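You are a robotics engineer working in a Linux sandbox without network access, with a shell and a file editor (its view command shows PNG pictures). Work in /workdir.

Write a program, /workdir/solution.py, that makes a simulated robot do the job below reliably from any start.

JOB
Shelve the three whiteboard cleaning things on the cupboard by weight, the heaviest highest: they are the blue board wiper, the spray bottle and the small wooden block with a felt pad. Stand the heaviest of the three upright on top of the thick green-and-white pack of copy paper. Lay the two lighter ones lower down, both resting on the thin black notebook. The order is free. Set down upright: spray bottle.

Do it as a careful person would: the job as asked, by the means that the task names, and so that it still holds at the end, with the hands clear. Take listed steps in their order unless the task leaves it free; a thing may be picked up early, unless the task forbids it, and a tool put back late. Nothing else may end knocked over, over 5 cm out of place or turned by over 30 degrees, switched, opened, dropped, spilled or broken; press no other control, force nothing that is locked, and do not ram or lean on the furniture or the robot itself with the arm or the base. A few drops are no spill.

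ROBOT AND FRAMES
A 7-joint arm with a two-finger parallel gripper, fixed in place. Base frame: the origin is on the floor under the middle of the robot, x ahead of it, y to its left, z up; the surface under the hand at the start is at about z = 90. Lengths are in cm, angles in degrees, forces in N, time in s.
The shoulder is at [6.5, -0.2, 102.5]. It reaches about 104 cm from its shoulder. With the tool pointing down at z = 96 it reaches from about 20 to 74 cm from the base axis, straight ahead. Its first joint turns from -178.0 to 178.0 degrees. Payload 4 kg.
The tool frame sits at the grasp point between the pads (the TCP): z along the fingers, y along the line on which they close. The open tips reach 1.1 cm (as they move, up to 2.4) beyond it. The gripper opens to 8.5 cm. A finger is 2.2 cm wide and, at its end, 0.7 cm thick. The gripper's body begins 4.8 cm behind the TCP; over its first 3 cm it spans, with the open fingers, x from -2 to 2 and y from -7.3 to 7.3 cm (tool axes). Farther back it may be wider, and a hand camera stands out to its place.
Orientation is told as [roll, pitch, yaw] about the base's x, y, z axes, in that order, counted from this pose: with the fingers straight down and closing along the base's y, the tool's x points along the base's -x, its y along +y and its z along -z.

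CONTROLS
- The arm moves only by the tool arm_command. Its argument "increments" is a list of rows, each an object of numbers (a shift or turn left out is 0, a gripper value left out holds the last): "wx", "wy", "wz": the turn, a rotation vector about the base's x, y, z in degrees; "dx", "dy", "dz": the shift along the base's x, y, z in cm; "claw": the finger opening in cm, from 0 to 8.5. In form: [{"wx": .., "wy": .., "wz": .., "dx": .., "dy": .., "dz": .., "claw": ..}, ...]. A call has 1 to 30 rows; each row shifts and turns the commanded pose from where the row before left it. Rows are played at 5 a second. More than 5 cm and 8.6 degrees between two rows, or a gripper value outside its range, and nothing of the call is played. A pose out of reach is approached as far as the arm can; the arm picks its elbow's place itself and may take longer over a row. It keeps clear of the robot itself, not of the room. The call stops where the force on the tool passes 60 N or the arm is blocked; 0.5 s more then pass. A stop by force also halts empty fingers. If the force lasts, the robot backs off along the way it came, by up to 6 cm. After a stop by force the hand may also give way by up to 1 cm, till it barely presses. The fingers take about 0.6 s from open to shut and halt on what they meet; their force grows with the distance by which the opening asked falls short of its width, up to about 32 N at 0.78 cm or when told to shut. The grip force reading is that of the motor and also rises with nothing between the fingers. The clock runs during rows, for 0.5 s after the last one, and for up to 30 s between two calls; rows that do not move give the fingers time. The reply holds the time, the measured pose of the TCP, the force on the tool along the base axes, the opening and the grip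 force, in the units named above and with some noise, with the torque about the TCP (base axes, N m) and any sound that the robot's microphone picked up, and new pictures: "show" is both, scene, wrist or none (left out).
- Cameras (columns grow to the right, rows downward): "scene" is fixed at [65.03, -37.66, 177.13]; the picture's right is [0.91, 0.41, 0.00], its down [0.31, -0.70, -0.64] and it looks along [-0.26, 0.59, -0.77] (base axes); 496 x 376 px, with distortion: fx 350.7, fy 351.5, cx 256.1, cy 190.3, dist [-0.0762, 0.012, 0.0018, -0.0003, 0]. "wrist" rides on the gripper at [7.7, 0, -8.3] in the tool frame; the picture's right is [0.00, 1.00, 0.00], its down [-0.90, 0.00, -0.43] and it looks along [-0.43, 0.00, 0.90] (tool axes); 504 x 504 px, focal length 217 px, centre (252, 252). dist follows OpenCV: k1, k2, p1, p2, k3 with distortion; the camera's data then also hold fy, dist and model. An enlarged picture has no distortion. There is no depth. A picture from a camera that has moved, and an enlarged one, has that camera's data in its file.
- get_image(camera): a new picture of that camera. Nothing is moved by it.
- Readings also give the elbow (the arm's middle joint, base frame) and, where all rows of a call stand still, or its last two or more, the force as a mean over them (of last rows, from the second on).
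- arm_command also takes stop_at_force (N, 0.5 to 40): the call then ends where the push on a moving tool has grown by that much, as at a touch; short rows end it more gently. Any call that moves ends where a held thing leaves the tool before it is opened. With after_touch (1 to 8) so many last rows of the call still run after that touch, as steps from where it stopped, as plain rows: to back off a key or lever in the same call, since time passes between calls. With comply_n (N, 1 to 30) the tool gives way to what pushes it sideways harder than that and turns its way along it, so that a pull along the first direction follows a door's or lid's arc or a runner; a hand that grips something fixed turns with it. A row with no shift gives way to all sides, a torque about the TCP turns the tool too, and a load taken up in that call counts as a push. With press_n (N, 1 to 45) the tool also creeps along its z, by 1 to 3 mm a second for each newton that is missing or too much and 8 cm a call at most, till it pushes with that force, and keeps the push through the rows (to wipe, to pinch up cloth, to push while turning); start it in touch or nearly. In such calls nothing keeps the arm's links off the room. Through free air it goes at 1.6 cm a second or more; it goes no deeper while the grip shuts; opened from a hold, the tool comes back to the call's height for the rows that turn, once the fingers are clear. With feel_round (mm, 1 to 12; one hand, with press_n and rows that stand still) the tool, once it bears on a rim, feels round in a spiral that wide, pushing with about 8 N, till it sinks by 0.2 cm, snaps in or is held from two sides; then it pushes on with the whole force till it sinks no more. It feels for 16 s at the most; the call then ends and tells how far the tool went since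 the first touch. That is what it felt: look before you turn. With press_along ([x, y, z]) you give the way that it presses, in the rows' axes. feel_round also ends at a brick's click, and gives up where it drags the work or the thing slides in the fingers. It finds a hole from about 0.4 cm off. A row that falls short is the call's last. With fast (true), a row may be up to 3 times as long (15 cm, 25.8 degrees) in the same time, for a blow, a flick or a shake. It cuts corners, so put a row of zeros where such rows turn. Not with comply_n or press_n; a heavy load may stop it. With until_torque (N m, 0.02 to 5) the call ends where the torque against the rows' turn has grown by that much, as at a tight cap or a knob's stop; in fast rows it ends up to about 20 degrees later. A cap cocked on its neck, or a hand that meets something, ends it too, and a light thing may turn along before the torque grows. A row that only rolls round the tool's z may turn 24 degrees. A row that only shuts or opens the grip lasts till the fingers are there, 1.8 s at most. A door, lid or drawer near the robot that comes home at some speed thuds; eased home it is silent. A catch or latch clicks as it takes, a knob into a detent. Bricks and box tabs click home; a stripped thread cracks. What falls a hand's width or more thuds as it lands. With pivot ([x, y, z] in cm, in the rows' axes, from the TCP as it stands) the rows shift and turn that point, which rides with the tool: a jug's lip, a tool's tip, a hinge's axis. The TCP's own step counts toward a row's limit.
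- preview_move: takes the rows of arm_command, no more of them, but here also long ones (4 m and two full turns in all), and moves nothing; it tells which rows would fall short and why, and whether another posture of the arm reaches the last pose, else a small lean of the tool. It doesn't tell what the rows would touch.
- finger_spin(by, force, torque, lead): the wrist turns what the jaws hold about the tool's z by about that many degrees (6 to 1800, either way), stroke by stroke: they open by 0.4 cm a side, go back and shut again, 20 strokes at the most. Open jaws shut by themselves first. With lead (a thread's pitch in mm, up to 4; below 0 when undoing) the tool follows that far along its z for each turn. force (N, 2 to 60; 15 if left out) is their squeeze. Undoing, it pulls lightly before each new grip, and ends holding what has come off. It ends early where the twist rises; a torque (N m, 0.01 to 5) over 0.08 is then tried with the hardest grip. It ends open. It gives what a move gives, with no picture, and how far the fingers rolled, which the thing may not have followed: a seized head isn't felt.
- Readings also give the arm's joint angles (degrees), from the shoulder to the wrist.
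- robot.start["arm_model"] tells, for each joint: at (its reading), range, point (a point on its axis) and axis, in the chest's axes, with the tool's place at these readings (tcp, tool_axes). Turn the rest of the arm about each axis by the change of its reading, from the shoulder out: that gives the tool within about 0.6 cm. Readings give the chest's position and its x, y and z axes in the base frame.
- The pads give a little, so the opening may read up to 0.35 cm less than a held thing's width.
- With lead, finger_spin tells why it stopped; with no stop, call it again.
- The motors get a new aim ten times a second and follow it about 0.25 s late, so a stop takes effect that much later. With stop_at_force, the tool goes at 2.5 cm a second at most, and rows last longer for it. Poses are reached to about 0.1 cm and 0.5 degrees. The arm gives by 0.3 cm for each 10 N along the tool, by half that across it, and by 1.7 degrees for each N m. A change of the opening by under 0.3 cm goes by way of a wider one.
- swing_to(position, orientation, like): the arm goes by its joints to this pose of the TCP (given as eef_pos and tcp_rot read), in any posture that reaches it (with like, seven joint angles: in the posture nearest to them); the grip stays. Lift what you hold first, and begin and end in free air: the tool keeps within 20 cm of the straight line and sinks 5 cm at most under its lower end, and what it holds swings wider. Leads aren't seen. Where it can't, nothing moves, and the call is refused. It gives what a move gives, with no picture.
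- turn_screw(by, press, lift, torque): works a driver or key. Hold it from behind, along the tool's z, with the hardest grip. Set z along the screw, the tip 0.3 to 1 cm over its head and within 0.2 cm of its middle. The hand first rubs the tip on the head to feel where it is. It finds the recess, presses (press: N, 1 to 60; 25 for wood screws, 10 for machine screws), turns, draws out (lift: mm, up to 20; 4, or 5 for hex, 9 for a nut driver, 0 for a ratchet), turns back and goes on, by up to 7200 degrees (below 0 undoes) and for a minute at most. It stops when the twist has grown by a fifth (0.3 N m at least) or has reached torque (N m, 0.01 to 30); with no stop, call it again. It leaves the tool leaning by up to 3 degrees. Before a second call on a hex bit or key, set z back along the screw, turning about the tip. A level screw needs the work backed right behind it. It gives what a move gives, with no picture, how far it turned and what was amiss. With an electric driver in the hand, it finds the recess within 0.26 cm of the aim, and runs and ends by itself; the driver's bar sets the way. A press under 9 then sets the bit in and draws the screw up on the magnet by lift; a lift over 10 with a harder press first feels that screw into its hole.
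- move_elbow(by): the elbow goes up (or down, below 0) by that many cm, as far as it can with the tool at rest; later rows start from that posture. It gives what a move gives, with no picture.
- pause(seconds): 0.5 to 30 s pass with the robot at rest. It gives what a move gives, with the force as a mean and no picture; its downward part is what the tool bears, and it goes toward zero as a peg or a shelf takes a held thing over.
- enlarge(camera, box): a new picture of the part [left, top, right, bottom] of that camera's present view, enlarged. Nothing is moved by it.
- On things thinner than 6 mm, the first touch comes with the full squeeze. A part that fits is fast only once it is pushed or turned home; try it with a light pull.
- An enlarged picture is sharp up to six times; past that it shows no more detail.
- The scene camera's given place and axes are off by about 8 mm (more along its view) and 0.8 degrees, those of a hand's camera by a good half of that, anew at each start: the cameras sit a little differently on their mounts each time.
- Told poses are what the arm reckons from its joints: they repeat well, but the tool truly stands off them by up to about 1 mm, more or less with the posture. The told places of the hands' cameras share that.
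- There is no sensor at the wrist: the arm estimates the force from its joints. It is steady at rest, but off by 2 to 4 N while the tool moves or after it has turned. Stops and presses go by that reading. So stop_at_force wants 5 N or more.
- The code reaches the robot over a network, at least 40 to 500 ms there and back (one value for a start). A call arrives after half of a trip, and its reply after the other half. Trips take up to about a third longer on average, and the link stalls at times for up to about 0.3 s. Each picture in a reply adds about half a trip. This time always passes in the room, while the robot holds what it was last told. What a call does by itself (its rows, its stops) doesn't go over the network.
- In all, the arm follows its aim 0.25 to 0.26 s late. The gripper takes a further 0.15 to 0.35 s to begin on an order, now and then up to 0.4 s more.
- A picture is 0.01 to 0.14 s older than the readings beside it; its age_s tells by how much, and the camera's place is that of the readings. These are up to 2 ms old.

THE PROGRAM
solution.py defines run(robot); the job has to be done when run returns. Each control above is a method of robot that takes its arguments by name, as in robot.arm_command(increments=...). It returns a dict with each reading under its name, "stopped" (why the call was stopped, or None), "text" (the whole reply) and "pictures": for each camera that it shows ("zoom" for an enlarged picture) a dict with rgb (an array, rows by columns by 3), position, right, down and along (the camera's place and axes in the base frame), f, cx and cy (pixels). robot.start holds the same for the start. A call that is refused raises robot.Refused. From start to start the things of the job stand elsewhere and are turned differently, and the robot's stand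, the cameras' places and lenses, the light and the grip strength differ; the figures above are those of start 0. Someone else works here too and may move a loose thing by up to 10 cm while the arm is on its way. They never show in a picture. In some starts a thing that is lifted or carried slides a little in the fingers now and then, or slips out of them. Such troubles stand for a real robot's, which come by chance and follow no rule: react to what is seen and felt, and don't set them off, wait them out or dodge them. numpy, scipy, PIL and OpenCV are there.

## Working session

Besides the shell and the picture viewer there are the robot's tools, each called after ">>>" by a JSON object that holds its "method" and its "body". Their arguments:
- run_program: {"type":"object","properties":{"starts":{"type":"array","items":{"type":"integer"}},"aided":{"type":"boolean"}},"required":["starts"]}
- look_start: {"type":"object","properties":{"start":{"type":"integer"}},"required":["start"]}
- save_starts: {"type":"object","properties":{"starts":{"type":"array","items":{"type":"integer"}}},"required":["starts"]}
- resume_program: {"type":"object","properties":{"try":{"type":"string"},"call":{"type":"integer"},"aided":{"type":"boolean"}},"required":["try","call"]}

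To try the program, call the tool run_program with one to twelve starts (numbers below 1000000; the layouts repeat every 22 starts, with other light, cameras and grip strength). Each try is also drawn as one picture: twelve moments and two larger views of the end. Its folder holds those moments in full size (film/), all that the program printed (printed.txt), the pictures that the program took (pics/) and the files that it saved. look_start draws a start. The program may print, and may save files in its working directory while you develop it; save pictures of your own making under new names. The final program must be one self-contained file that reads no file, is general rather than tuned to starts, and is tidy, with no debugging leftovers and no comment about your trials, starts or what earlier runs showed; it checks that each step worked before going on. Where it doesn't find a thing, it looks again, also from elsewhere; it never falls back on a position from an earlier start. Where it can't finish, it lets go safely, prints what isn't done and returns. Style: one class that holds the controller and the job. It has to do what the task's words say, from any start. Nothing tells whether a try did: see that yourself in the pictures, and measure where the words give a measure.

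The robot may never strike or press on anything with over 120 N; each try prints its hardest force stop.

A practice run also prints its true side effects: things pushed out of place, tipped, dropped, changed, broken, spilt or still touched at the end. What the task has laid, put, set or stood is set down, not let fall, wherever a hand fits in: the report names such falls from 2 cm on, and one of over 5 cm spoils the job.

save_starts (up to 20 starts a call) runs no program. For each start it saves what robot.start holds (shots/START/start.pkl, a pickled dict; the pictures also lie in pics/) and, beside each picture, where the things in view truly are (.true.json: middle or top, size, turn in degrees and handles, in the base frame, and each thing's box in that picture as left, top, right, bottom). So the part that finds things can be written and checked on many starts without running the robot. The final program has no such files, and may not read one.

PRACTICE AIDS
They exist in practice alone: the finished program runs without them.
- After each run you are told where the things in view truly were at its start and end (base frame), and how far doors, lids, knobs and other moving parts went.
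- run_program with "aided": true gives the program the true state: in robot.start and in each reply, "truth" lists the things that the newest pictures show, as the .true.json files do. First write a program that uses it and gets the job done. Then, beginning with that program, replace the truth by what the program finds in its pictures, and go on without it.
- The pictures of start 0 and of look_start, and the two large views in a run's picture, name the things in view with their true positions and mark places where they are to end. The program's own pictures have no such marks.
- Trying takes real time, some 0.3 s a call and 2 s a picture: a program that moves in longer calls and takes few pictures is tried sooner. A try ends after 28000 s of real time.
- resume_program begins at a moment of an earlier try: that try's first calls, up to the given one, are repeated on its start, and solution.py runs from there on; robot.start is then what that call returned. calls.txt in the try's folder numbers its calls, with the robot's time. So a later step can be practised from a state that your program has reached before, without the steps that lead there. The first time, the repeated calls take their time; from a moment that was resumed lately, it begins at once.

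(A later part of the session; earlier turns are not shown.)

View /workdir/my/viz.png

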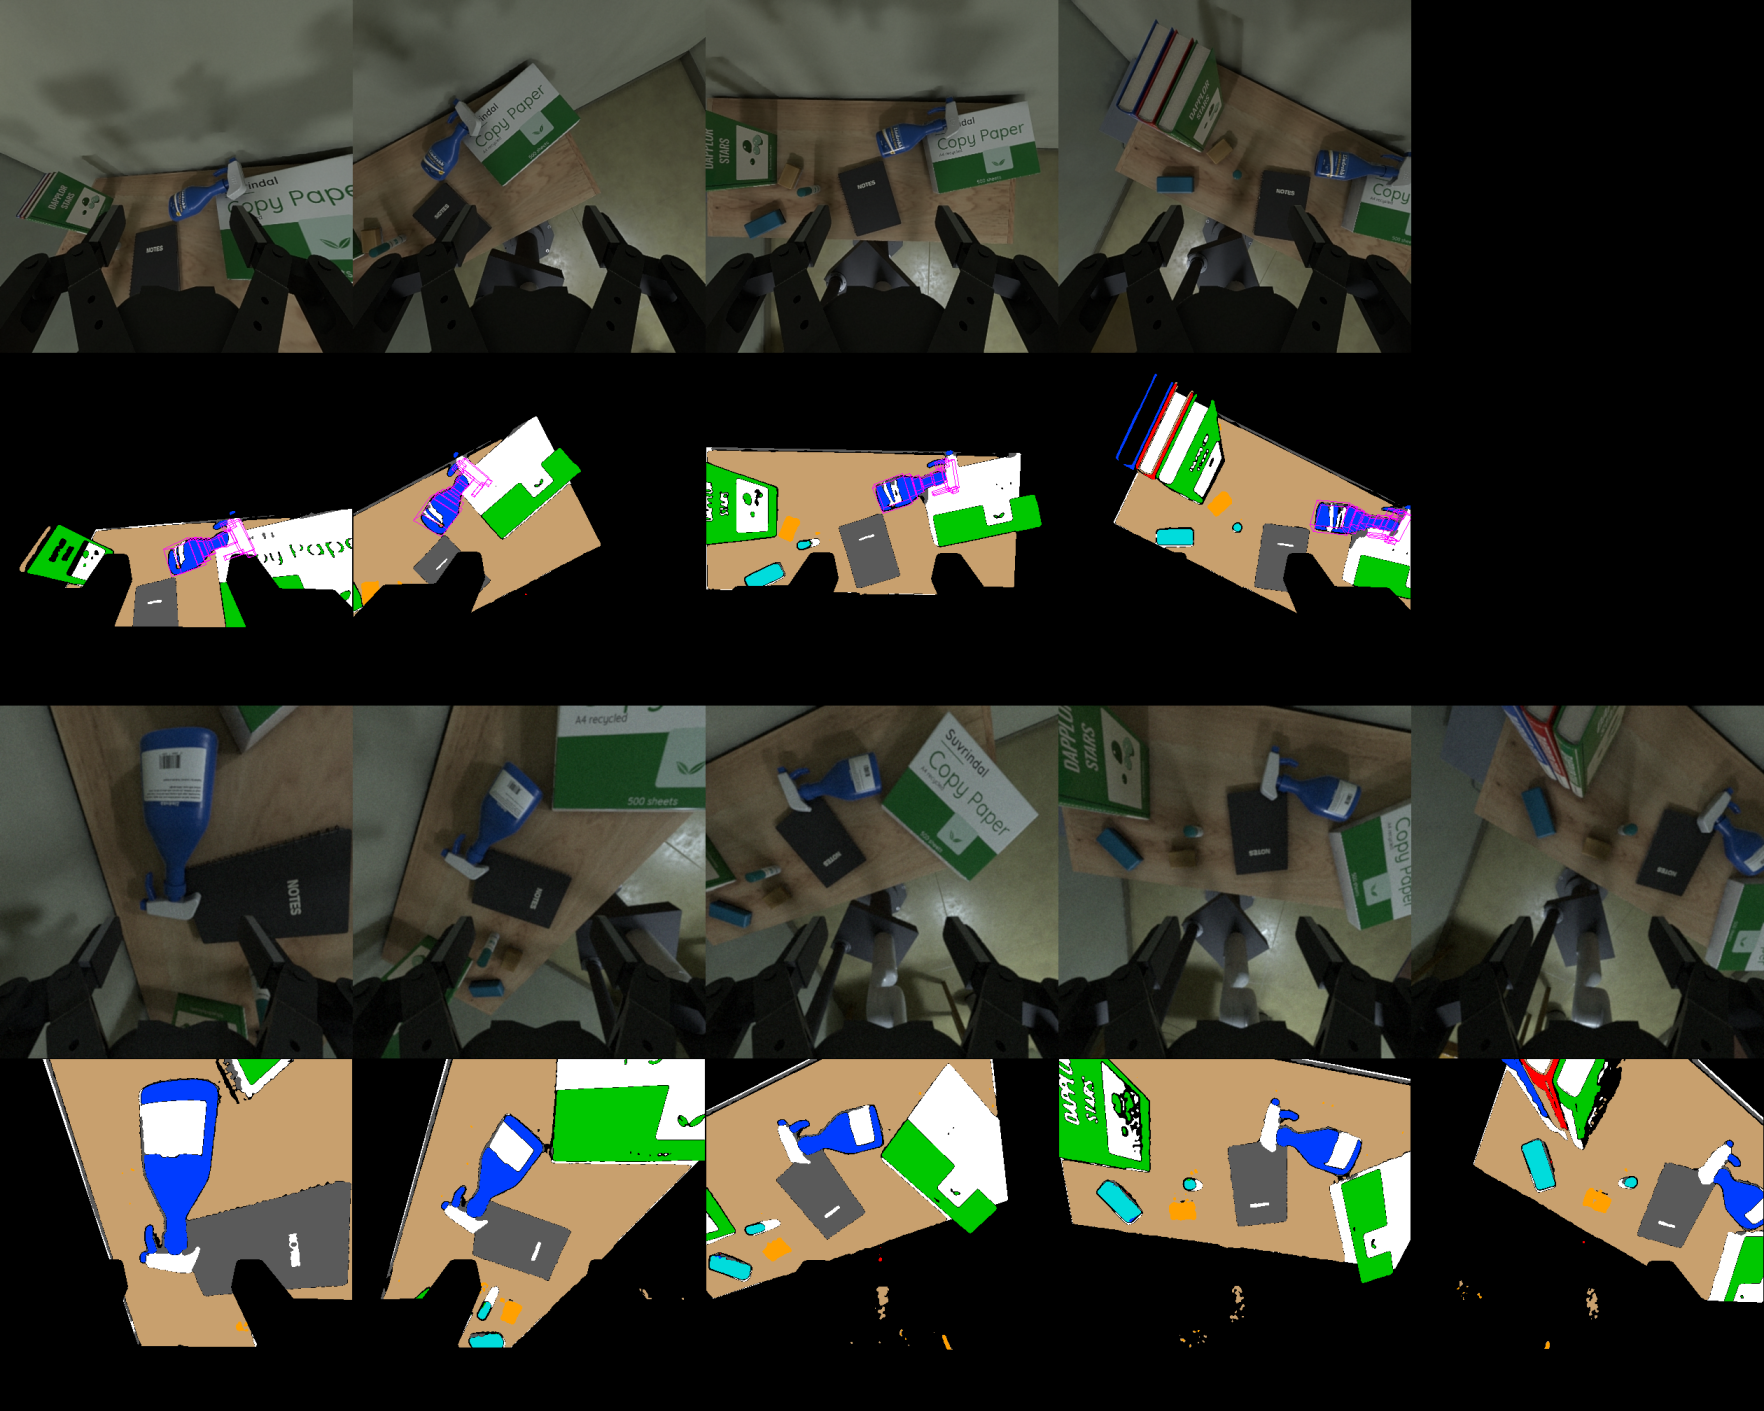

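```bash
cd /workdir; wc -l src/*.py; cat src/p1_geometry.py
```

```text
  352 src/p1_geometry.py
  330 src/p2_vision.py
  261 src/p3_plan.py
  430 src/p4_job.py
 1373 total
"""Shelves the whiteboard cleaning things by weight.

The spray bottle is stood on the pack of copy paper; the board wiper and the felt block are laid
on the notebook. Things are found by fitting coloured shape models to pictures of the hand camera,
which is calibrated on the grain of the cupboard top. Grips and paths are checked against what was
found, and each step is verified before the next.

Lengths are in cm and angles in degrees. A "place" is a 4 x 4 rigid transform. A "pose" of the tool
is [x, y, z, yaw, roll, tilt]: the camera's side faces yaw, roll leans the tool sideways, and tilt
swings the fingers about their closing axis, from straight down toward the camera's side.
"""
from collections import namedtuple
from functools import lru_cache, reduce
from itertools import combinations, permutations, product

import cv2
import numpy as np
from scipy.optimize import least_squares
from scipy.spatial.transform import Rotation

TOP = 90.0
BOTTLE, WIPER, BLOCK = "spray bottle", "board wiper", "felt block"
PACK, NOTEBOOK = "pack of copy paper", "notebook"
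BOOKS, GLUE = "books", "glue stick"
SHELF = {BOTTLE: PACK, WIPER: NOTEBOOK, BLOCK: NOTEBOOK}
WOOD, AMBER, TEAL, BLUE, GREEN, RED, PALE, BLACK, PATTERN = range(9)

SHOULDER = np.array([6.0, 0.0, 102.5])
UPPER_ARM, FOREARM, WRIST_TO_TCP = 42.1, 31.4, 30.95
OPEN = 8.5

Box = namedtuple("Box", "place half rounding")
Skin = namedtuple("Skin", "points areas colours")
Model = namedtuple("Model", "skin sketch parts hull rests period overhangs")
View = namedtuple("View", "place focal centre evidence depth", defaults=[None])


# ---------------------------------------------------------------------------------------- geometry

def euler(order, angles):
    """Rotation matrices for an array of Euler angles."""
    angles = np.asarray(angles, float)
    flat = Rotation.from_euler(order, angles.reshape(-1, 3), degrees=True).as_matrix()
    return flat.reshape(angles.shape[:-1] + (3, 3))


def make_place(at=(0, 0, 0), axes=np.eye(3)):
    at = np.asarray(at, float)
    place = np.zeros(np.broadcast_shapes(at.shape[:-1], axes.shape[:-2]) + (4, 4))
    place[..., :3, :3], place[..., :3, 3], place[..., 3, 3] = axes, at, 1
    return place


def level_place(at, yaw):
    return make_place(at, euler("xyz", np.multiply.outer(yaw, [0, 0, 1])))


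def apply(place, points):
    """Points (n, 3) carried by one place or by an array of places."""
    return points @ np.swapaxes(place[..., :3, :3], -1, -2) + place[..., None, :3, 3]


def wrap(angle):
    return (angle + 180) % 360 - 180


def heading(vector):
    return np.degrees(np.arctan2(vector[..., 1], vector[..., 0]))


def length(vector):
    return np.linalg.norm(vector, axis=-1)


def grid(*values):
    """All combinations of the values, one to a row."""
    return np.stack(np.meshgrid(*values, indexing="ij"), -1).reshape(-1, len(values)).astype(float)


def box(low, high, rounding=0.0):
    """A box between two corners; its upright edges may be rounded."""
    return Box(make_place(np.add(low, high) / 2), np.subtract(high, low) / 2, rounding)


def placed(place, boxes):
    return [part._replace(place=place @ part.place) for part in boxes]


def corners(part):
    return apply(part.place, grid([-1, 1], [-1, 1], [-1, 1]) * part.half)


def distance(points, part):
    """Signed distance of points from a box."""
    place = part.place.astype(np.float32)
    local = place[:3, :3].T @ (points.reshape(-1, 3).astype(np.float32) - place[:3, 3]).T
    x, y, z = np.abs(local) - (part.half - [part.rounding, part.rounding, 0]).astype(np.float32)[:, None]

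    def join(a, b):
        return np.sqrt(np.maximum(a, 0) ** 2 + np.maximum(b, 0) ** 2) + np.minimum(np.maximum(a, b), 0)

    return join(join(x, y) - part.rounding, z).reshape(points.shape[:-1])


def clearance(places, balls, boxes):
    """For each place, the least gap between its balls (x, y, z, radius) and the boxes."""
    flat, gaps = np.float32(places).reshape(-1, 4, 4), []
    for some in np.array_split(flat, len(flat) // 400 + 1):
        centres = apply(some, np.float32(balls[:, :3]))
        gaps.append((reduce(np.minimum, (distance(centres, part) for part in boxes)) - balls[:, 3]).min(-1))
    return np.concatenate(gaps).reshape(places.shape[:-2])


def fill_with_balls(boxes):
    balls = []
    for part in boxes:
        radius = min(part.half.min(), 1.3)
        spans = [np.linspace(radius - h, h - radius, int(np.ceil(h / radius - 0.2))) for h in part.half]
        balls += [np.append(centre, radius) for centre in apply(part.place, grid(*spans))]
    return np.array(balls)


def first_hit(eye, rays, boxes, margin):
    """After how many of its lengths each ray from the eye comes within a margin of one of the boxes."""
    nearest = np.full(len(rays), np.inf, np.float32)
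    for part in boxes:
        start = (eye - part.place[:3, 3]) @ part.place[:3, :3]
        faces = np.float32([-part.half - margin - start, part.half + margin - start])
        a, b = faces[..., None] / np.float32(part.place[:3, :3].T @ rays.T + 1e-9)
        enter, leave = np.minimum(a, b).max(0), np.maximum(a, b).min(0)
        nearest = np.where((0 < enter) & (enter < np.minimum(leave, nearest)), enter, nearest)
    return nearest


# --------------------------------------------------------------------------------------- the robot

def tool_place(poses):
    poses = np.asarray(poses, float)
    return make_place(poses[..., :3], euler("ZXY", poses[..., 3:] * [1, 1, -1]) * [1, -1, -1])


def tool_pose(places):
    """Poses of tool places, with the yaw taken within half a turn of the arm's own heading."""
    axes = (places[..., :3, :3] * [1, -1, -1]).reshape(-1, 3, 3)
    angles = Rotation.from_matrix(axes).as_euler("ZXY", degrees=True) * [1, 1, -1]
    poses = np.concatenate([places[..., :3, 3], angles.reshape(places.shape[:-2] + (3,))], -1)
    outward = heading(poses[..., :3] - SHOULDER)
    poses[..., 3] = outward + wrap(poses[..., 3] - outward)
    return poses


def posture(places):
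    """Joint angles and elbow of the arm at tool places, with the elbow straight up."""
    def angle(cosine):
        return np.degrees(np.arccos(np.clip(cosine, -1, 1)))

    def turn(a, b, axis):
        return np.degrees(np.arctan2((np.cross(a, b) * axis).sum(-1), (a * b).sum(-1)))

    fingers = places[..., :3, 2]
    wrist = places[..., :3, 3] - WRIST_TO_TCP * fingers - SHOULDER
    span = length(wrist)
    bend = 180 - angle((UPPER_ARM ** 2 + FOREARM ** 2 - span ** 2) / (2 * UPPER_ARM * FOREARM))
    bend = bend - 5 * np.maximum(span - UPPER_ARM - FOREARM, 0)
    lean = angle(wrist[..., 2] / span) - angle((UPPER_ARM ** 2 + span ** 2 - FOREARM ** 2) / (2 * UPPER_ARM * span))
    upper = euler("ZYX", np.stack([heading(wrist), lean, 0 * lean], -1))
    elbow = UPPER_ARM * upper[..., 2]
    forearm = (wrist - elbow) / length(wrist - elbow)[..., None]
    hinge = np.cross(forearm, fingers)
    joints = [heading(wrist), lean, 0 * lean, bend, turn(hinge, upper[..., 1], forearm),
              angle((forearm * fingers).sum(-1)), turn(-places[..., :3, 1], hinge, fingers)]
    return np.stack(joints, -1), SHOULDER + elbow


EASY_JOINTS = np.array([[-120, -20, -90, 20, -150, 15, -160], [120, 110, 90, 140, 150, 113, 160]])
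ROBOT_BODY = [box((0, -6, 60), (12, 6, 110), 6), box((-8, 13, 60), (-2, 19, 152), 3),
              box((-7, 10, 150), (2, 28, 160))]


def joint_room(joints):
    """Degrees left before some joint leaves the range in which the arm follows well."""
    return np.minimum(joints - EASY_JOINTS[0], EASY_JOINTS[1] - joints).min(-1)


def forearm_clearance(places, elbows, boxes):
    wrists = places[..., :3, 3] - WRIST_TO_TCP * places[..., :3, 2]
    points = np.linspace(elbows, wrists, 5)
    return np.min([distance(points, part) for part in boxes], axis=(0, 1)) - 5


def tip_reach(opening):
    """How far the fingertips stand beyond the TCP."""
    return np.interp(opening, [0, 2, 4.5, 6.5, OPEN], [2.4, 2.4, 2.15, 1.75, 1.1])


def knuckles(opening):
    """(y, z) of the lower and the upper outer joint of a finger."""
    table = [[3.5, 4.7, 5.7, 6.7], [-2.5, -2.7, -3.1, -3.8], [5.8, 6.0, 6.1, 6.1], [-7.0, -7.5, -8.1, -8.8]]
    return np.array([np.interp(opening, [2, 4.5, 6.5, OPEN], row) for row in table]).reshape(2, 2)


@lru_cache
def hand_balls(opening):
    """Fingers, gripper body, cameras and wrist as balls in the tool frame."""
    pad, tip = opening / 2, tip_reach(opening)
    lower, upper = knuckles(opening)
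    side = [(x, pad + 0.37, tip - 0.37, 0.37) for x in (-0.73, 0.73)]
    side += [(x, pad + 0.65, tip - back, 0.65) for x in (-0.47, 0.47) for back in (1.2, 2.2, 3.2)]
    side += [(x, *(lower + share * (upper - lower)), 0.8) for x in (-0.7, 0.7) for share in (0, 0.33, 0.67, 1)]
    side += [(x, pad + 0.9, tip - 4.6, 0.7) for x in (-1.25, 1.25)]
    side += [(0, 1.2, -6.8, 2.0), (0, 2.5, -9, 2.0), (8.1, 0.8, -9.9, 1.8), (2.4, 1.6, -11.2, 1.1),
             (-2.4, 1.6, -11.2, 1.1), (6.3, 1.2, -15.3, 1.4), (6.3, 3.4, -15.3, 1.4), (4.5, 3.4, -15.3, 1.4)]
    middle = [(0, 0, z, 3.9) for z in (-12.5, -15, -17.5, -20, -23)]
    middle += [(0, 0, -27, 4.8), (0, 0, -31, 5.5), (-4.1, 0, -9.4, 1.8), (-4.1, 0, -11.2, 1.8)]
    return np.vstack([side, np.array(side) * [1, -1, 1, 1], middle])


def hand_outlines(opening):
    """Corner points of the convex pieces of the hand that its camera sees."""
    pad, tip = opening / 2, tip_reach(opening)
    lower, upper = knuckles(opening)
    finger = grid([-1.1, 1.1], [pad, pad + 1.3], [tip - 4, tip])
    joints = [(pad, tip - 4), lower + [0.8, 0.8], upper + [0.8, 1], (0.6, -7.5)]
    links = np.array([(x, *joint) for x in (-2, 2) for joint in joints])
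    return [finger, finger * [1, -1, 1], links, links * [1, -1, 1], grid([-2, 2], [-3, 3], [-7.5, -4.8])]


# -------------------------------------------------------------------------------------- the things

def sheet(mesh, colour):
    """Cell centres, outward area vectors and colours of a mesh of points."""
    a, b, c, d = mesh[:-1, :-1], mesh[1:, :-1], mesh[1:, 1:], mesh[:-1, 1:]
    points = ((a + b + c + d) / 4).reshape(-1, 3)
    return Skin(points, np.cross(c - a, d - b).reshape(-1, 3) / 2, np.full(len(points), colour))


def box_sheets(part, colour, faces="+x -x +y -y +z -z"):
    """Faces of a box, sampled most finely along their edges."""
    marks = [-h * np.cos(np.linspace(0, np.pi, int(3 + 6 * np.sqrt(h)))) for h in part.half]
    sheets = []
    for sign, name in faces.split():
        axis, way = "xyz".index(name), int(sign + "1")
        u, v = np.meshgrid(marks[(axis + 1) % 3][::way], marks[(axis + 2) % 3], indexing="ij")
        mesh = np.roll(np.dstack([np.full_like(u, way * part.half[axis]), u, v]), axis, axis=2)
        sheets.append(sheet(apply(part.place, mesh), colour))
    return sheets


def turned_sheets(profile, colour):
    """The side of an upright body with elliptic sections, given as rows of (z, x radius, y radius)."""
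    profile = np.array(profile, float)
    rows = [np.linspace(a, b, int(length(b - a) / 0.8) + 1, endpoint=False) for a, b in zip(profile, profile[1:])]
    z, rx, ry = np.vstack(rows + [profile[-1]]).T
    around = np.linspace(0, 2 * np.pi, 33)[:, None]
    return [sheet(np.dstack([rx * np.cos(around), ry * np.sin(around), z + 0 * around]), colour)]


def unprinted(sheets, printed):
    """The sheets without the cells inside a box that holds a label or picture."""
    return [Skin(*(values[distance(skin.points, printed) > 0] for values in skin)) for skin in sheets]


def make_model(sheets, parts, rests=(), period=360, rounding=0.0, overhangs=()):
    """Rests are the ways a thing can lie besides on its foot; overhangs are parts that can hide the others."""
    skin = Skin(*map(np.concatenate, zip(*sheets)))
    sizes = length(skin.areas)
    picks = np.random.default_rng(0).choice(len(sizes), 160, p=sizes / sizes.sum())
    sketch = Skin(skin.points[picks], skin.areas[picks] / sizes[picks, None], skin.colours[picks])
    points = np.vstack([corners(part) for part in parts])
    hull = box(points.min(0), points.max(0), rounding)
    return Model(skin, sketch, parts, hull, [np.eye(4), *rests], period, overhangs)


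def slab(size, low=0.0):
    return box((-size[0] / 2, -size[1] / 2, low), (size[0] / 2, size[1] / 2, size[2]))


def padded_model(size, colour, felt, felt_colour):
    """A coloured block on a felt pad."""
    sheets = box_sheets(slab(size, felt), colour, "+x -x +y -y +z") + box_sheets(slab(size), felt_colour, "-z")
    on_side = make_place((0, size[2] / 2, size[1] / 2), euler("xyz", (90, 0, 0)))
    on_back = make_place((0, 0, size[2]), euler("xyz", (180, 0, 0)))
    return make_model(sheets, [slab(size)], [on_side, level_place((0, 0, 0), 180) @ on_side, on_back], 180)


def bottle_model():
    """The origin is the middle of the foot, and the nozzle points along x."""
    body = [(0, 3.7, 2.2), (0.6, 4.1, 2.6), (7.5, 4.1, 2.6), (9, 3.75, 2.45), (11, 2.8, 1.85), (13, 1.85, 1.6),
            (14.2, 1.35, 1.35), (16.5, 1.35, 1.35), (16.5, 1.65, 1.65), (18.35, 1.65, 1.65)]
    head, tail = box((-3.1, -1.22, 19.6), (4.55, 1.22, 22.5)), box((-3.9, -1.22, 18.2), (-1.9, 1.22, 21))
    nozzle, trigger = box((4.55, -0.8, 20.7), (5.85, 0.8, 22.3)), box((3.7, -0.7, 15.6), (4.7, 0.7, 20.2))
    sheets = unprinted(turned_sheets(body, BLUE), box((-3.4, -3, 1.2), (3.4, 3, 7.3)))
    sheets += box_sheets(head, PALE, "-x +y -y +z")
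    sheets += box_sheets(nozzle, BLUE, "+x +y -y +z") + box_sheets(trigger, BLUE, "+x -x +y -y")
    parts = [head, tail, nozzle, trigger, box((-1.65, -1.65, 16.5), (1.65, 1.65, 19.6), 1.65),
             box((-1.35, -1.35, 13.4), (1.35, 1.35, 16.5), 1.35), box((-2.2, -1.7, 11), (2.2, 1.7, 13.2), 1.7),
             box((-3.4, -2.3, 9), (3.4, 2.3, 11), 2.3), box((-4.1, -2.6, 0), (4.1, 2.6, 9), 2.6)]
    lying = [make_place((0, 11 * side, 2.95), euler("xyz", (94 * side, 0, 0))) for side in (1, -1)]
    leaning = [make_place((0, 8 * side, 1.9), euler("xyz", (50 * side, 0, 0))) for side in (1, -1)]
    return make_model(sheets, parts, lying + leaning, rounding=2.0, overhangs=[head, tail])


def pack_model():
    whole, band = slab((30, 21.2, 5.2)), box((-15, -10.6, 0), (15, -1.2, 5.2))
    sheets = box_sheets(whole, PALE, "+x -x +y -y") + box_sheets(band, GREEN, "+z")
    return make_model(sheets + box_sheets(box((-15, -1.2, 0), (15, 10.6, 5.2)), PALE, "+z"), [whole])


def books_model():
    """Three books side by side, with their spines toward -y."""
    sheets = []
    for x, colour, cover in ((-3.7, BLUE, "-x"), (0, RED, ""), (3.7, GREEN, "+x")):
        sheets += box_sheets(box((x - 1.6, -8, 0), (x + 1.6, 8, 23.5)), colour, cover)
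        sheets += box_sheets(box((x - 1.6, -8, 9), (x + 1.6, 8, 23.5)), colour, "-y")
        sheets += box_sheets(box((x - 1.6, -8, 0), (x + 1.6, 8, 9)), PALE, "-y")
        sheets += box_sheets(box((x - 0.7, -7.4, 0), (x + 0.7, 7.6, 23.2)), PALE, "+z +y")
    return make_model(unprinted(sheets, box((-6, -6.5, 3.3), (6, 6.5, 14.3))), [slab((10.6, 16, 23.5))])


def glue_model():
    sheets = turned_sheets([(0, 1.2, 1.2), (6.5, 1.2, 1.2)], PALE)
    sheets += turned_sheets([(6.5, 1.25, 1.25), (9.7, 1.25, 1.25), (9.7, 0.9, 0.9), (9.7, 0, 0)], TEAL)
    return make_model(sheets, [slab((2.5, 2.5, 9.7))._replace(rounding=1.25)], period=1, rounding=1.25)


def notebook_model():
    whole = slab((21, 15.2, 1.3))
    return make_model(box_sheets(whole, BLACK, "+z"), [whole], period=180)


MODELS = {PACK: pack_model(), NOTEBOOK: notebook_model(), BOOKS: books_model(), BOTTLE: bottle_model(),
          WIPER: padded_model((11.2, 5.2, 2.7), TEAL, 0.6, BLACK), GLUE: glue_model(),
          BLOCK: padded_model((7.2, 4.7, 2.5), AMBER, 0.5, PALE)}


def upright(place):
    return place[2, 2] > 0.95


def rest_of(name, place):
    """Which of its ways of resting a thing is nearest to."""
    return max(MODELS[name].rests, key=lambda rest: rest[2, :3] @ place[2, :3])


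def ground(name, place):
    """The height of the surface on which a thing rests."""
    return place[2, 3] - rest_of(name, place)[2, 3]


def solids(places):
    """The boxes that make up the things at their places."""
    return [part for name, place in places.items() for part in placed(place, MODELS[name].parts)]
```

```bash
cd /workdir; cat src/p2_vision.py
```

```text
# ------------------------------------------------------------------------------------------ vision

PRESENT, DOUBT, ABSENT, IN_VIEW, SAME = 0.1, 0.05, -0.3, 0.35, 0.7
LEVELS = 8000  # Views keep their evidence as small integers, so many to the unit.

# Mean evidence (-1 to 1), the number of whole views it rests on, and evidence summed over solid angle.
Agreement = namedtuple("Agreement", "mean seen total")


def log_colours(rgb):
    """Per pixel: log(red / green), log(blue / green) and log(brightness)."""
    logs = np.log(cv2.GaussianBlur(rgb.astype(np.float32), (0, 0), 0.9) + 4)
    return np.dstack([logs[..., 0] - logs[..., 1], logs[..., 2] - logs[..., 1], logs.max(2)])


def wood_colour(pictures):
    """The log colour of the cupboard, the reddest large surface in view; other colours are told from it."""
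    pixels = np.vstack([log_colours(picture["rgb"])[::3, ::3].reshape(-1, 3) for picture in pictures])
    pixels = pixels[(pixels[:, 2] > np.percentile(pixels[:, 2], 40)) & (np.abs(pixels[:, 0]) < 0.55)]
    wood = np.percentile(pixels, 93, axis=0)
    for _ in range(3):
        wood = np.median(pixels[np.abs(pixels[:, 0] - wood[0]) < 0.07], axis=0)
    return wood


def colour_evidence(rgb, wood, scale):
    """For each colour a map: +1 where a pixel has it, -1 where not, DOUBT where shade or glare may hide it.

    The felt block differs little from the cupboard, so it is also compared with the wood right round it;
    scale is the number of pixels to a cm there. The last map holds the fine pattern of light and dark.
    """
    def above(value, softness):
        return np.clip(value / softness, -1, 1)

    def every(*tests):
        return np.min(tests, axis=0)

    red, blue, light = np.moveaxis(log_colours(rgb) - wood.astype(np.float32), 2, 0)
    bare = (np.abs(red) < 0.06) & (np.abs(blue) < 0.06) & (light > -0.7)
    if bare.mean() > 0.03:
        light = light - np.median(light[bare])
    cool, bluish = -0.2 - red, blue - 0.22
    strength, hue = np.hypot(cool, bluish), np.degrees(np.arctan2(bluish, cool))
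    woody = every(above(red + 0.09, 0.04), above(0.3 - red, 0.1), above(light + 1.0, 0.2))
    yellow = np.clip(cv2.GaussianBlur(0.2 * light + 0.12 * red - blue, (0, 0), 1.0), -0.15, 0.25)
    around = cv2.GaussianBlur(np.where(woody > 0, yellow, -0.03), (0, 0), 1.5 * scale)
    pattern = cv2.GaussianBlur(light, (0, 0), 0.15 * scale) - cv2.GaussianBlur(light, (0, 0), 0.6 * scale)

    def vivid(low, high):
        within = (high - low) / 2 - np.abs(wrap(hue - (low + high) / 2))
        return every(above(strength - 0.27, 0.12), np.maximum(above(within, 6), DOUBT), above(within + 20, 6), -woody)

    def grey(tint, shade):
        return every(above(tint - strength, 0.08), np.maximum(above(shade, 0.2), DOUBT), -woody)

    return [woody, every(woody, above(yellow - 0.5 * around - 0.052, 0.06)), vivid(-17, 35), vivid(35, 90),
            vivid(-75, -17), vivid(150, 215), grey(0.22, light + 0.65), grey(0.28, -0.5 - light), pattern]


def camera_place(picture):
    return make_place(picture["position"], np.column_stack([picture["right"], picture["down"], picture["along"]]))


def project(view, points):
    """Pixel coordinates of points; what is not ahead of the camera lands far outside the picture."""
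    local = (points - view.place[:3, 3]) @ view.place[:3, :3]
    return view.centre + view.focal * local[..., :2] / np.maximum(local[..., 2:], 0.05)


def rays_through(view, pixels):
    return np.column_stack([(pixels - view.centre) / view.focal, np.ones(len(pixels))]) @ view.place[:3, :3].T


def on_top(view, pixels):
    """Where the rays through pixels meet the cupboard top."""
    rays = rays_through(view, pixels)
    return view.place[:3, 3] + rays * (TOP - view.place[2, 3]) / rays[:, 2:]


def silhouette(view, point_sets, margin):
    """The pixels within a margin of the convex hull of any of the sets of points."""
    mask = np.zeros(view.evidence.shape[1:], np.uint8)
    for points in point_sets:
        outline = cv2.convexHull(np.clip(project(view, points), -9999, 9999).astype(np.int32))
        cv2.fillConvexPoly(mask, outline, 1)
        cv2.polylines(mask, [outline], True, 1, 2 * margin)
    return mask > 0


def make_view(picture, tool, opening, wood, mount=np.eye(4)):
    """A picture's camera and colour evidence, which is zero on the hand and on the picture's rim."""
    layers = colour_evidence(picture["rgb"], wood, picture["f"] / max(picture["position"][2] - TOP, 10))
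    evidence = np.array([np.int16(LEVELS * cv2.GaussianBlur(layer, (0, 0), 1.2)) for layer in layers])
    view = View(camera_place(picture) @ mount, picture["f"], np.array([picture["cx"], picture["cy"]]) - 0.5, evidence)
    evidence[:, silhouette(view, [apply(tool, points) for points in hand_outlines(opening)], 6)] = 0
    evidence[:, [0, -1]] = evidence[:, :, [0, -1]] = 0
    return view


def screened(view, boxes):
    """The view with the depths, at every third pixel, beyond which the boxes hide things from it."""
    _, height, width = view.evidence.shape
    rows, columns = range(1, height, 3), range(1, width, 3)
    depth = first_hit(view.place[:3, 3], rays_through(view, grid(rows, columns)[:, ::-1]), boxes, 0.4)
    return view._replace(depth=depth.reshape(len(rows), -1))


def look_up(view, points, colours):
    """The evidence for the colours at points (m, n, 3); zero where they are hidden."""
    _, height, width = view.evidence.shape
    pixels = np.clip(project(view, points), 0, [width - 1, height - 1]).astype(np.float32)
    rows = pixels[..., 1] + np.float32(height) * np.float32(colours)
    values = cv2.remap(view.evidence.reshape(-1, width), pixels[..., 0], rows, cv2.INTER_LINEAR)
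    if view.depth is not None:
        ahead = (points - view.place[:3, 3]) @ view.place[:3, 2]
        values *= ahead < cv2.remap(view.depth, (pixels - 1) / 3, None, cv2.INTER_NEAREST)
    return values / np.float32(LEVELS)


def discount_room(view, cupboard):
    """Walls and the robot's stand are pale or black too, so these colours count only before the cupboard."""
    _, height, width = view.evidence.shape
    spots = on_top(view, grid(range(height), range(width))[:, ::-1])
    beyond = (distance(spots, cupboard) > 0.5).reshape(height, width)
    for layer in (view.evidence[PALE], view.evidence[BLACK]):
        layer[beyond] = np.minimum(layer[beyond], DOUBT * LEVELS)


def unexplained(view, places):
    """The view without the evidence that the things at known places account for."""
    evidence = view.evidence.copy()
    for name, place in places.items():
        covered = silhouette(view, map(corners, placed(place, MODELS[name].parts)), 2)
        for colour in set(MODELS[name].skin.colours):
            evidence[colour][covered] = np.minimum(evidence[colour][covered], DOUBT * LEVELS)
    return view._replace(evidence=evidence)


def find_cupboard(views):
    """The cupboard as a box with y toward the wall behind it, or None."""
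    axis = np.arange(-110, 110, 0.5)
    plane = grid(axis, axis, [TOP]).reshape(len(axis), len(axis), 3)
    wood = sum(np.sign(look_up(view, plane, WOOD)) for view in views) >= (2 if len(views) > 3 else 1)
    wood = cv2.morphologyEx(wood.astype(np.uint8), cv2.MORPH_OPEN, np.ones((4, 4), np.uint8))
    count, labels, stats, _ = cv2.connectedComponentsWithStats(cv2.dilate(wood, np.ones((7, 7), np.uint8)))
    if count < 2:
        return None
    spots = plane[(labels == 1 + stats[1:, cv2.CC_STAT_AREA].argmax()) & (wood > 0)]
    centre, size, yaw = cv2.minAreaRect(spots[:, :2].astype(np.float32))
    place = level_place((*centre, TOP / 2), yaw + (90 if size[1] > size[0] else 0))
    if place[:2, 1] @ place[:2, 3] < 0:
        place = place @ level_place((0, 0, 0), 180)
    return Box(place, np.array([max(size), min(size), TOP]) / 2, 0.0)


def grain_matches(pictures, views, cupboard):
    """Pixels that show the same spot of the wood's grain: (view, pixels, other view, its pixels)."""
    cell, patch, reach = 0.2, 15, 14
    xs, ys = (np.arange(-half - 2, half + 2, cell) for half in cupboard.half[:2])
    plane = apply(cupboard.place, grid(xs, ys, cupboard.half[2:])).reshape(len(xs), len(ys), 3)
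    grains, usable = [], []
    for picture, view in zip(pictures, views):
        light = np.log(picture["rgb"].mean(2, dtype=np.float32) + 4)
        flat = cv2.remap(light, project(view, plane).astype(np.float32), None, cv2.INTER_LINEAR)
        grains.append(cv2.GaussianBlur(flat, (0, 0), 1.2) - cv2.GaussianBlur(flat, (0, 0), 3))
        bare = (look_up(view, plane, WOOD) > 0.05).astype(np.uint8)
        usable.append(cv2.erode(bare, np.ones((2 * patch + 9, 2 * patch + 9), np.uint8)) > 0)
    wide, matches = patch + reach, []
    for i, j in combinations(range(len(views)), 2):
        spots = []
        for r, c in product(range(wide, len(xs) - wide, 12), range(wide, len(ys) - wide, 12)):
            if not (usable[i][r, c] and usable[j][r, c]):
                continue
            likeness = cv2.matchTemplate(grains[j][r - wide:r + wide + 1, c - wide:c + wide + 1],
                                         grains[i][r - patch:r + patch + 1, c - patch:c + patch + 1],
                                         cv2.TM_CCOEFF_NORMED)
            a, b = np.unravel_index(likeness.argmax(), likeness.shape)
            if likeness[a, b] > 0.6 and min(a, b) > 0 and max(a, b) < 2 * reach:
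                before, peak, after = np.array([likeness[a - 1:a + 2, b], likeness[a, b - 1:b + 2]]).T
                shift = np.array([a, b]) - reach + (after - before) / (4 * peak - 2 * before - 2 * after + 1e-9)
                spots.append((plane[r, c], plane[r, c] + cupboard.place[:3, :2] @ shift * cell))
        if spots:
            here, there = np.swapaxes(spots, 0, 1)
            matches.append((views[i], project(views[i], here), views[j], project(views[j], there)))
    return matches


def fit_mount(matches):
    """How the camera sits on its mount: the correction under which the matches agree best."""
    def mount(values):
        return make_place(values[:3], euler("xyz", values[3:]))

    def misfits(values):
        def spots(view, pixels):
            return on_top(view._replace(place=view.place @ mount(values)), pixels)[:, :2]

        return np.concatenate([(spots(a, p) - spots(b, q)).ravel() for a, p, b, q in matches] + [0.1 * values])

    rough = least_squares(misfits, np.zeros(6), loss="soft_l1", f_scale=0.1).x
    return mount(least_squares(misfits, rough, loss="cauchy", f_scale=0.1).x)


def facing(view, places, skin):
    """A skin's points at each of the places, and the solid angle under which the camera sees each."""
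    eyes = np.einsum("mi,mij->mj", view.place[:3, 3] - places[:, :3, 3], places[:, :3, :3])
    square = (eyes ** 2).sum(1)[:, None] - 2 * eyes @ skin.points.T + (skin.points ** 2).sum(1)
    toward = eyes @ skin.areas.T - (skin.points * skin.areas).sum(1)
    return apply(places, skin.points), np.maximum(toward, 0) / (square * np.sqrt(square))


def likeliest(model, places, views, count):
    """The few distinct places, out of many, at which the model's sketch suits the views best."""
    scores = np.zeros(len(places))
    for view, some in product(views, np.array_split(np.arange(len(places)), len(places) // 1000 + 1)):
        points, weights = facing(view, places[some], model.sketch)
        score = (look_up(view, points, model.sketch.colours) * weights).sum(1) / (weights.sum(1) + 1e-12)
        scores[some] += np.maximum(score, -0.3)
    best = []
    for _ in range(count):
        best.append(places[scores.argmax()])
        near = length(places[:, :3, 3] - best[-1][:3, 3]) < 3.5
        scores[near & (np.abs(places[:, :3, :3] - best[-1][:3, :3]).max((1, 2)) < 0.6)] = -np.inf
    return best


def exposed(model, place, view):
    """The model's skin without the points that its own overhangs hide from the view."""
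    eye = view.place[:3, 3]
    seen = first_hit(eye, apply(place, model.skin.points) - eye, placed(place, model.overhangs), -0.05) > 1
    return Skin(*(values[seen] for values in model.skin))


def agreement(model, place, views):
    """How well the views bear out that a thing is at a place."""
    evidence = seen = total = 0.0
    for view in views:
        skin = exposed(model, place, view)
        points, weights = facing(view, place[None], skin)
        shares = weights / (facing(view, place[None], model.skin)[1].sum() + 1e-12)
        values = look_up(view, points, skin.colours)
        evidence += (values * shares).sum()
        seen += shares[values != 0].sum()
        total += (values * weights).sum()
    return Agreement(evidence / max(seen, 1e-6), seen, total)


def sameness(model, place, views):
    """How alike (-1 to 1) two views show the pattern of light and dark on a thing at a place."""
    patterns = []
    for view in views:
        points, weights = facing(view, place[None], model.skin)
        patterns.append(look_up(view, points, PATTERN)[0] * (weights[0] > 0))
    a, b = np.array(patterns)[:, np.all(patterns, axis=0)]
    return a @ b / (length(a) * length(b) + 1e-9) if len(a) > 100 else 0.0


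def refine(model, place, views, tumbled=False):
    """The best place near the given one. Only a tumbled thing may change its height and its lean."""
    rng = np.random.default_rng(0)
    radius = length(model.hull.half[:2] if upright(place) else model.hull.half)
    scale, tries = ([1, 1, 1, 5, 5, 12], 120) if tumbled else ([1, 1, 0, 0, 0, 70 / radius], 30)
    for steps in ((1.2, 1.0, 0.7, 0.5, 0.4), (0.4, 0.3, 0.2, 0.12, 0.07, 0.04)):
        skins = [(view, exposed(model, place, view)) for view in views]
        for step in np.repeat(steps, 1 + tumbled):
            moves = np.vstack([np.zeros(6), rng.uniform(-step, step, (tries, 6))]) * scale
            pivot = place @ model.hull.place if tumbled else make_place((place @ model.hull.place)[:3, 3])
            places = pivot @ make_place(moves[:, :3], euler("xyz", moves[:, 3:])) @ np.linalg.inv(pivot) @ place
            scores = np.zeros(len(places))
            for view, skin in skins:
                points, weights = facing(view, places, skin)
                scores += (look_up(view, points, skin.colours) * weights).sum(1)
            place = places[scores.argmax()]
    return place


def settle(name, place, views):
    """Refines a place; a fallen bottle may lean on anything, which takes several views to tell."""
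    return refine(MODELS[name], place, views, name == BOTTLE and not upright(place) and len(views) > 2)


def swung_seat(tool, seat, view):
    """The bottle's place in the hand, as it may have swung about the pads; only a view of its body tells that."""
    swing, slide = grid(range(-30, 31, 2), [-0.5, 0, 0.5]).T
    turns = make_place((0, 0, 1), euler("xyz", np.outer(swing, [0, 1, 0]))) @ make_place((0, 0, -1))
    skin = exposed(MODELS[BOTTLE], tool @ seat, view)
    points, weights = facing(view, tool @ turns @ seat @ make_place(np.outer(slide, [0, 0, 1])), skin)
    scores = (look_up(view, points, skin.colours) * weights).sum(1)
    return turns[scores.argmax()] @ seat if scores.max() > 0.22 else seat


def moved_by(name, place, other):
    """The farthest that any corner of a thing has moved between two places."""
    points = corners(MODELS[name].hull) * (MODELS[name].period > 1)
    return length(apply(place, points) - apply(other, points)).max()


def support(points, known):
    """The height of the surface below each of the points."""
    heights = np.full(len(points), TOP)
    for name in filter(known.__contains__, (NOTEBOOK, PACK, WIPER)):
        half = MODELS[name].hull.half
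        above = (np.abs(apply(np.linalg.inv(known[name]), points)[:, :2]) < half[:2]).all(1)
        heights[above & upright(known[name])] = known[name][2, 3] + 2 * half[2]
    return heights


def locate(name, rests, region, views, known):
    """Where in a region the views show a thing, lying in one of the given ways; None if nowhere."""
    model, others = MODELS[name], solids(known)
    views = [unexplained(view, known) for view in views]
    step = np.clip(0.7 * model.hull.half[:2].min(), 1, 3)
    spots = grid(*(np.arange(-half, half, step) for half in region.half[:2]), [0], range(0, model.period, 20))
    level = level_place(apply(region.place, spots[:, :3]) * [1, 1, 0], spots[:, 3])
    fits = []
    for rest in rests:
        places = level @ rest
        middles = apply(places, model.parts[-1].place[None, :3, 3])[:, 0]
        heights = support(middles, known if name in SHELF else {})
        places[:, 2, 3] += heights
        middles[:, 2] += heights
        free = np.all([distance(middles, part) > model.hull.half.min() - 1 for part in others + ROBOT_BODY], axis=0)
        for place in likeliest(model, places[free], views, 4):
            place = refine(model, place, views)
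            fits.append((agreement(model, place, views), place))
    _, place = max(fits, key=lambda pair: pair[0].total * (1.15 if upright(pair[1]) else 1))
    place = settle(name, place, views)
    fit = agreement(model, place, views)
    return place if fit.mean > PRESENT and fit.seen > IN_VIEW else None
```

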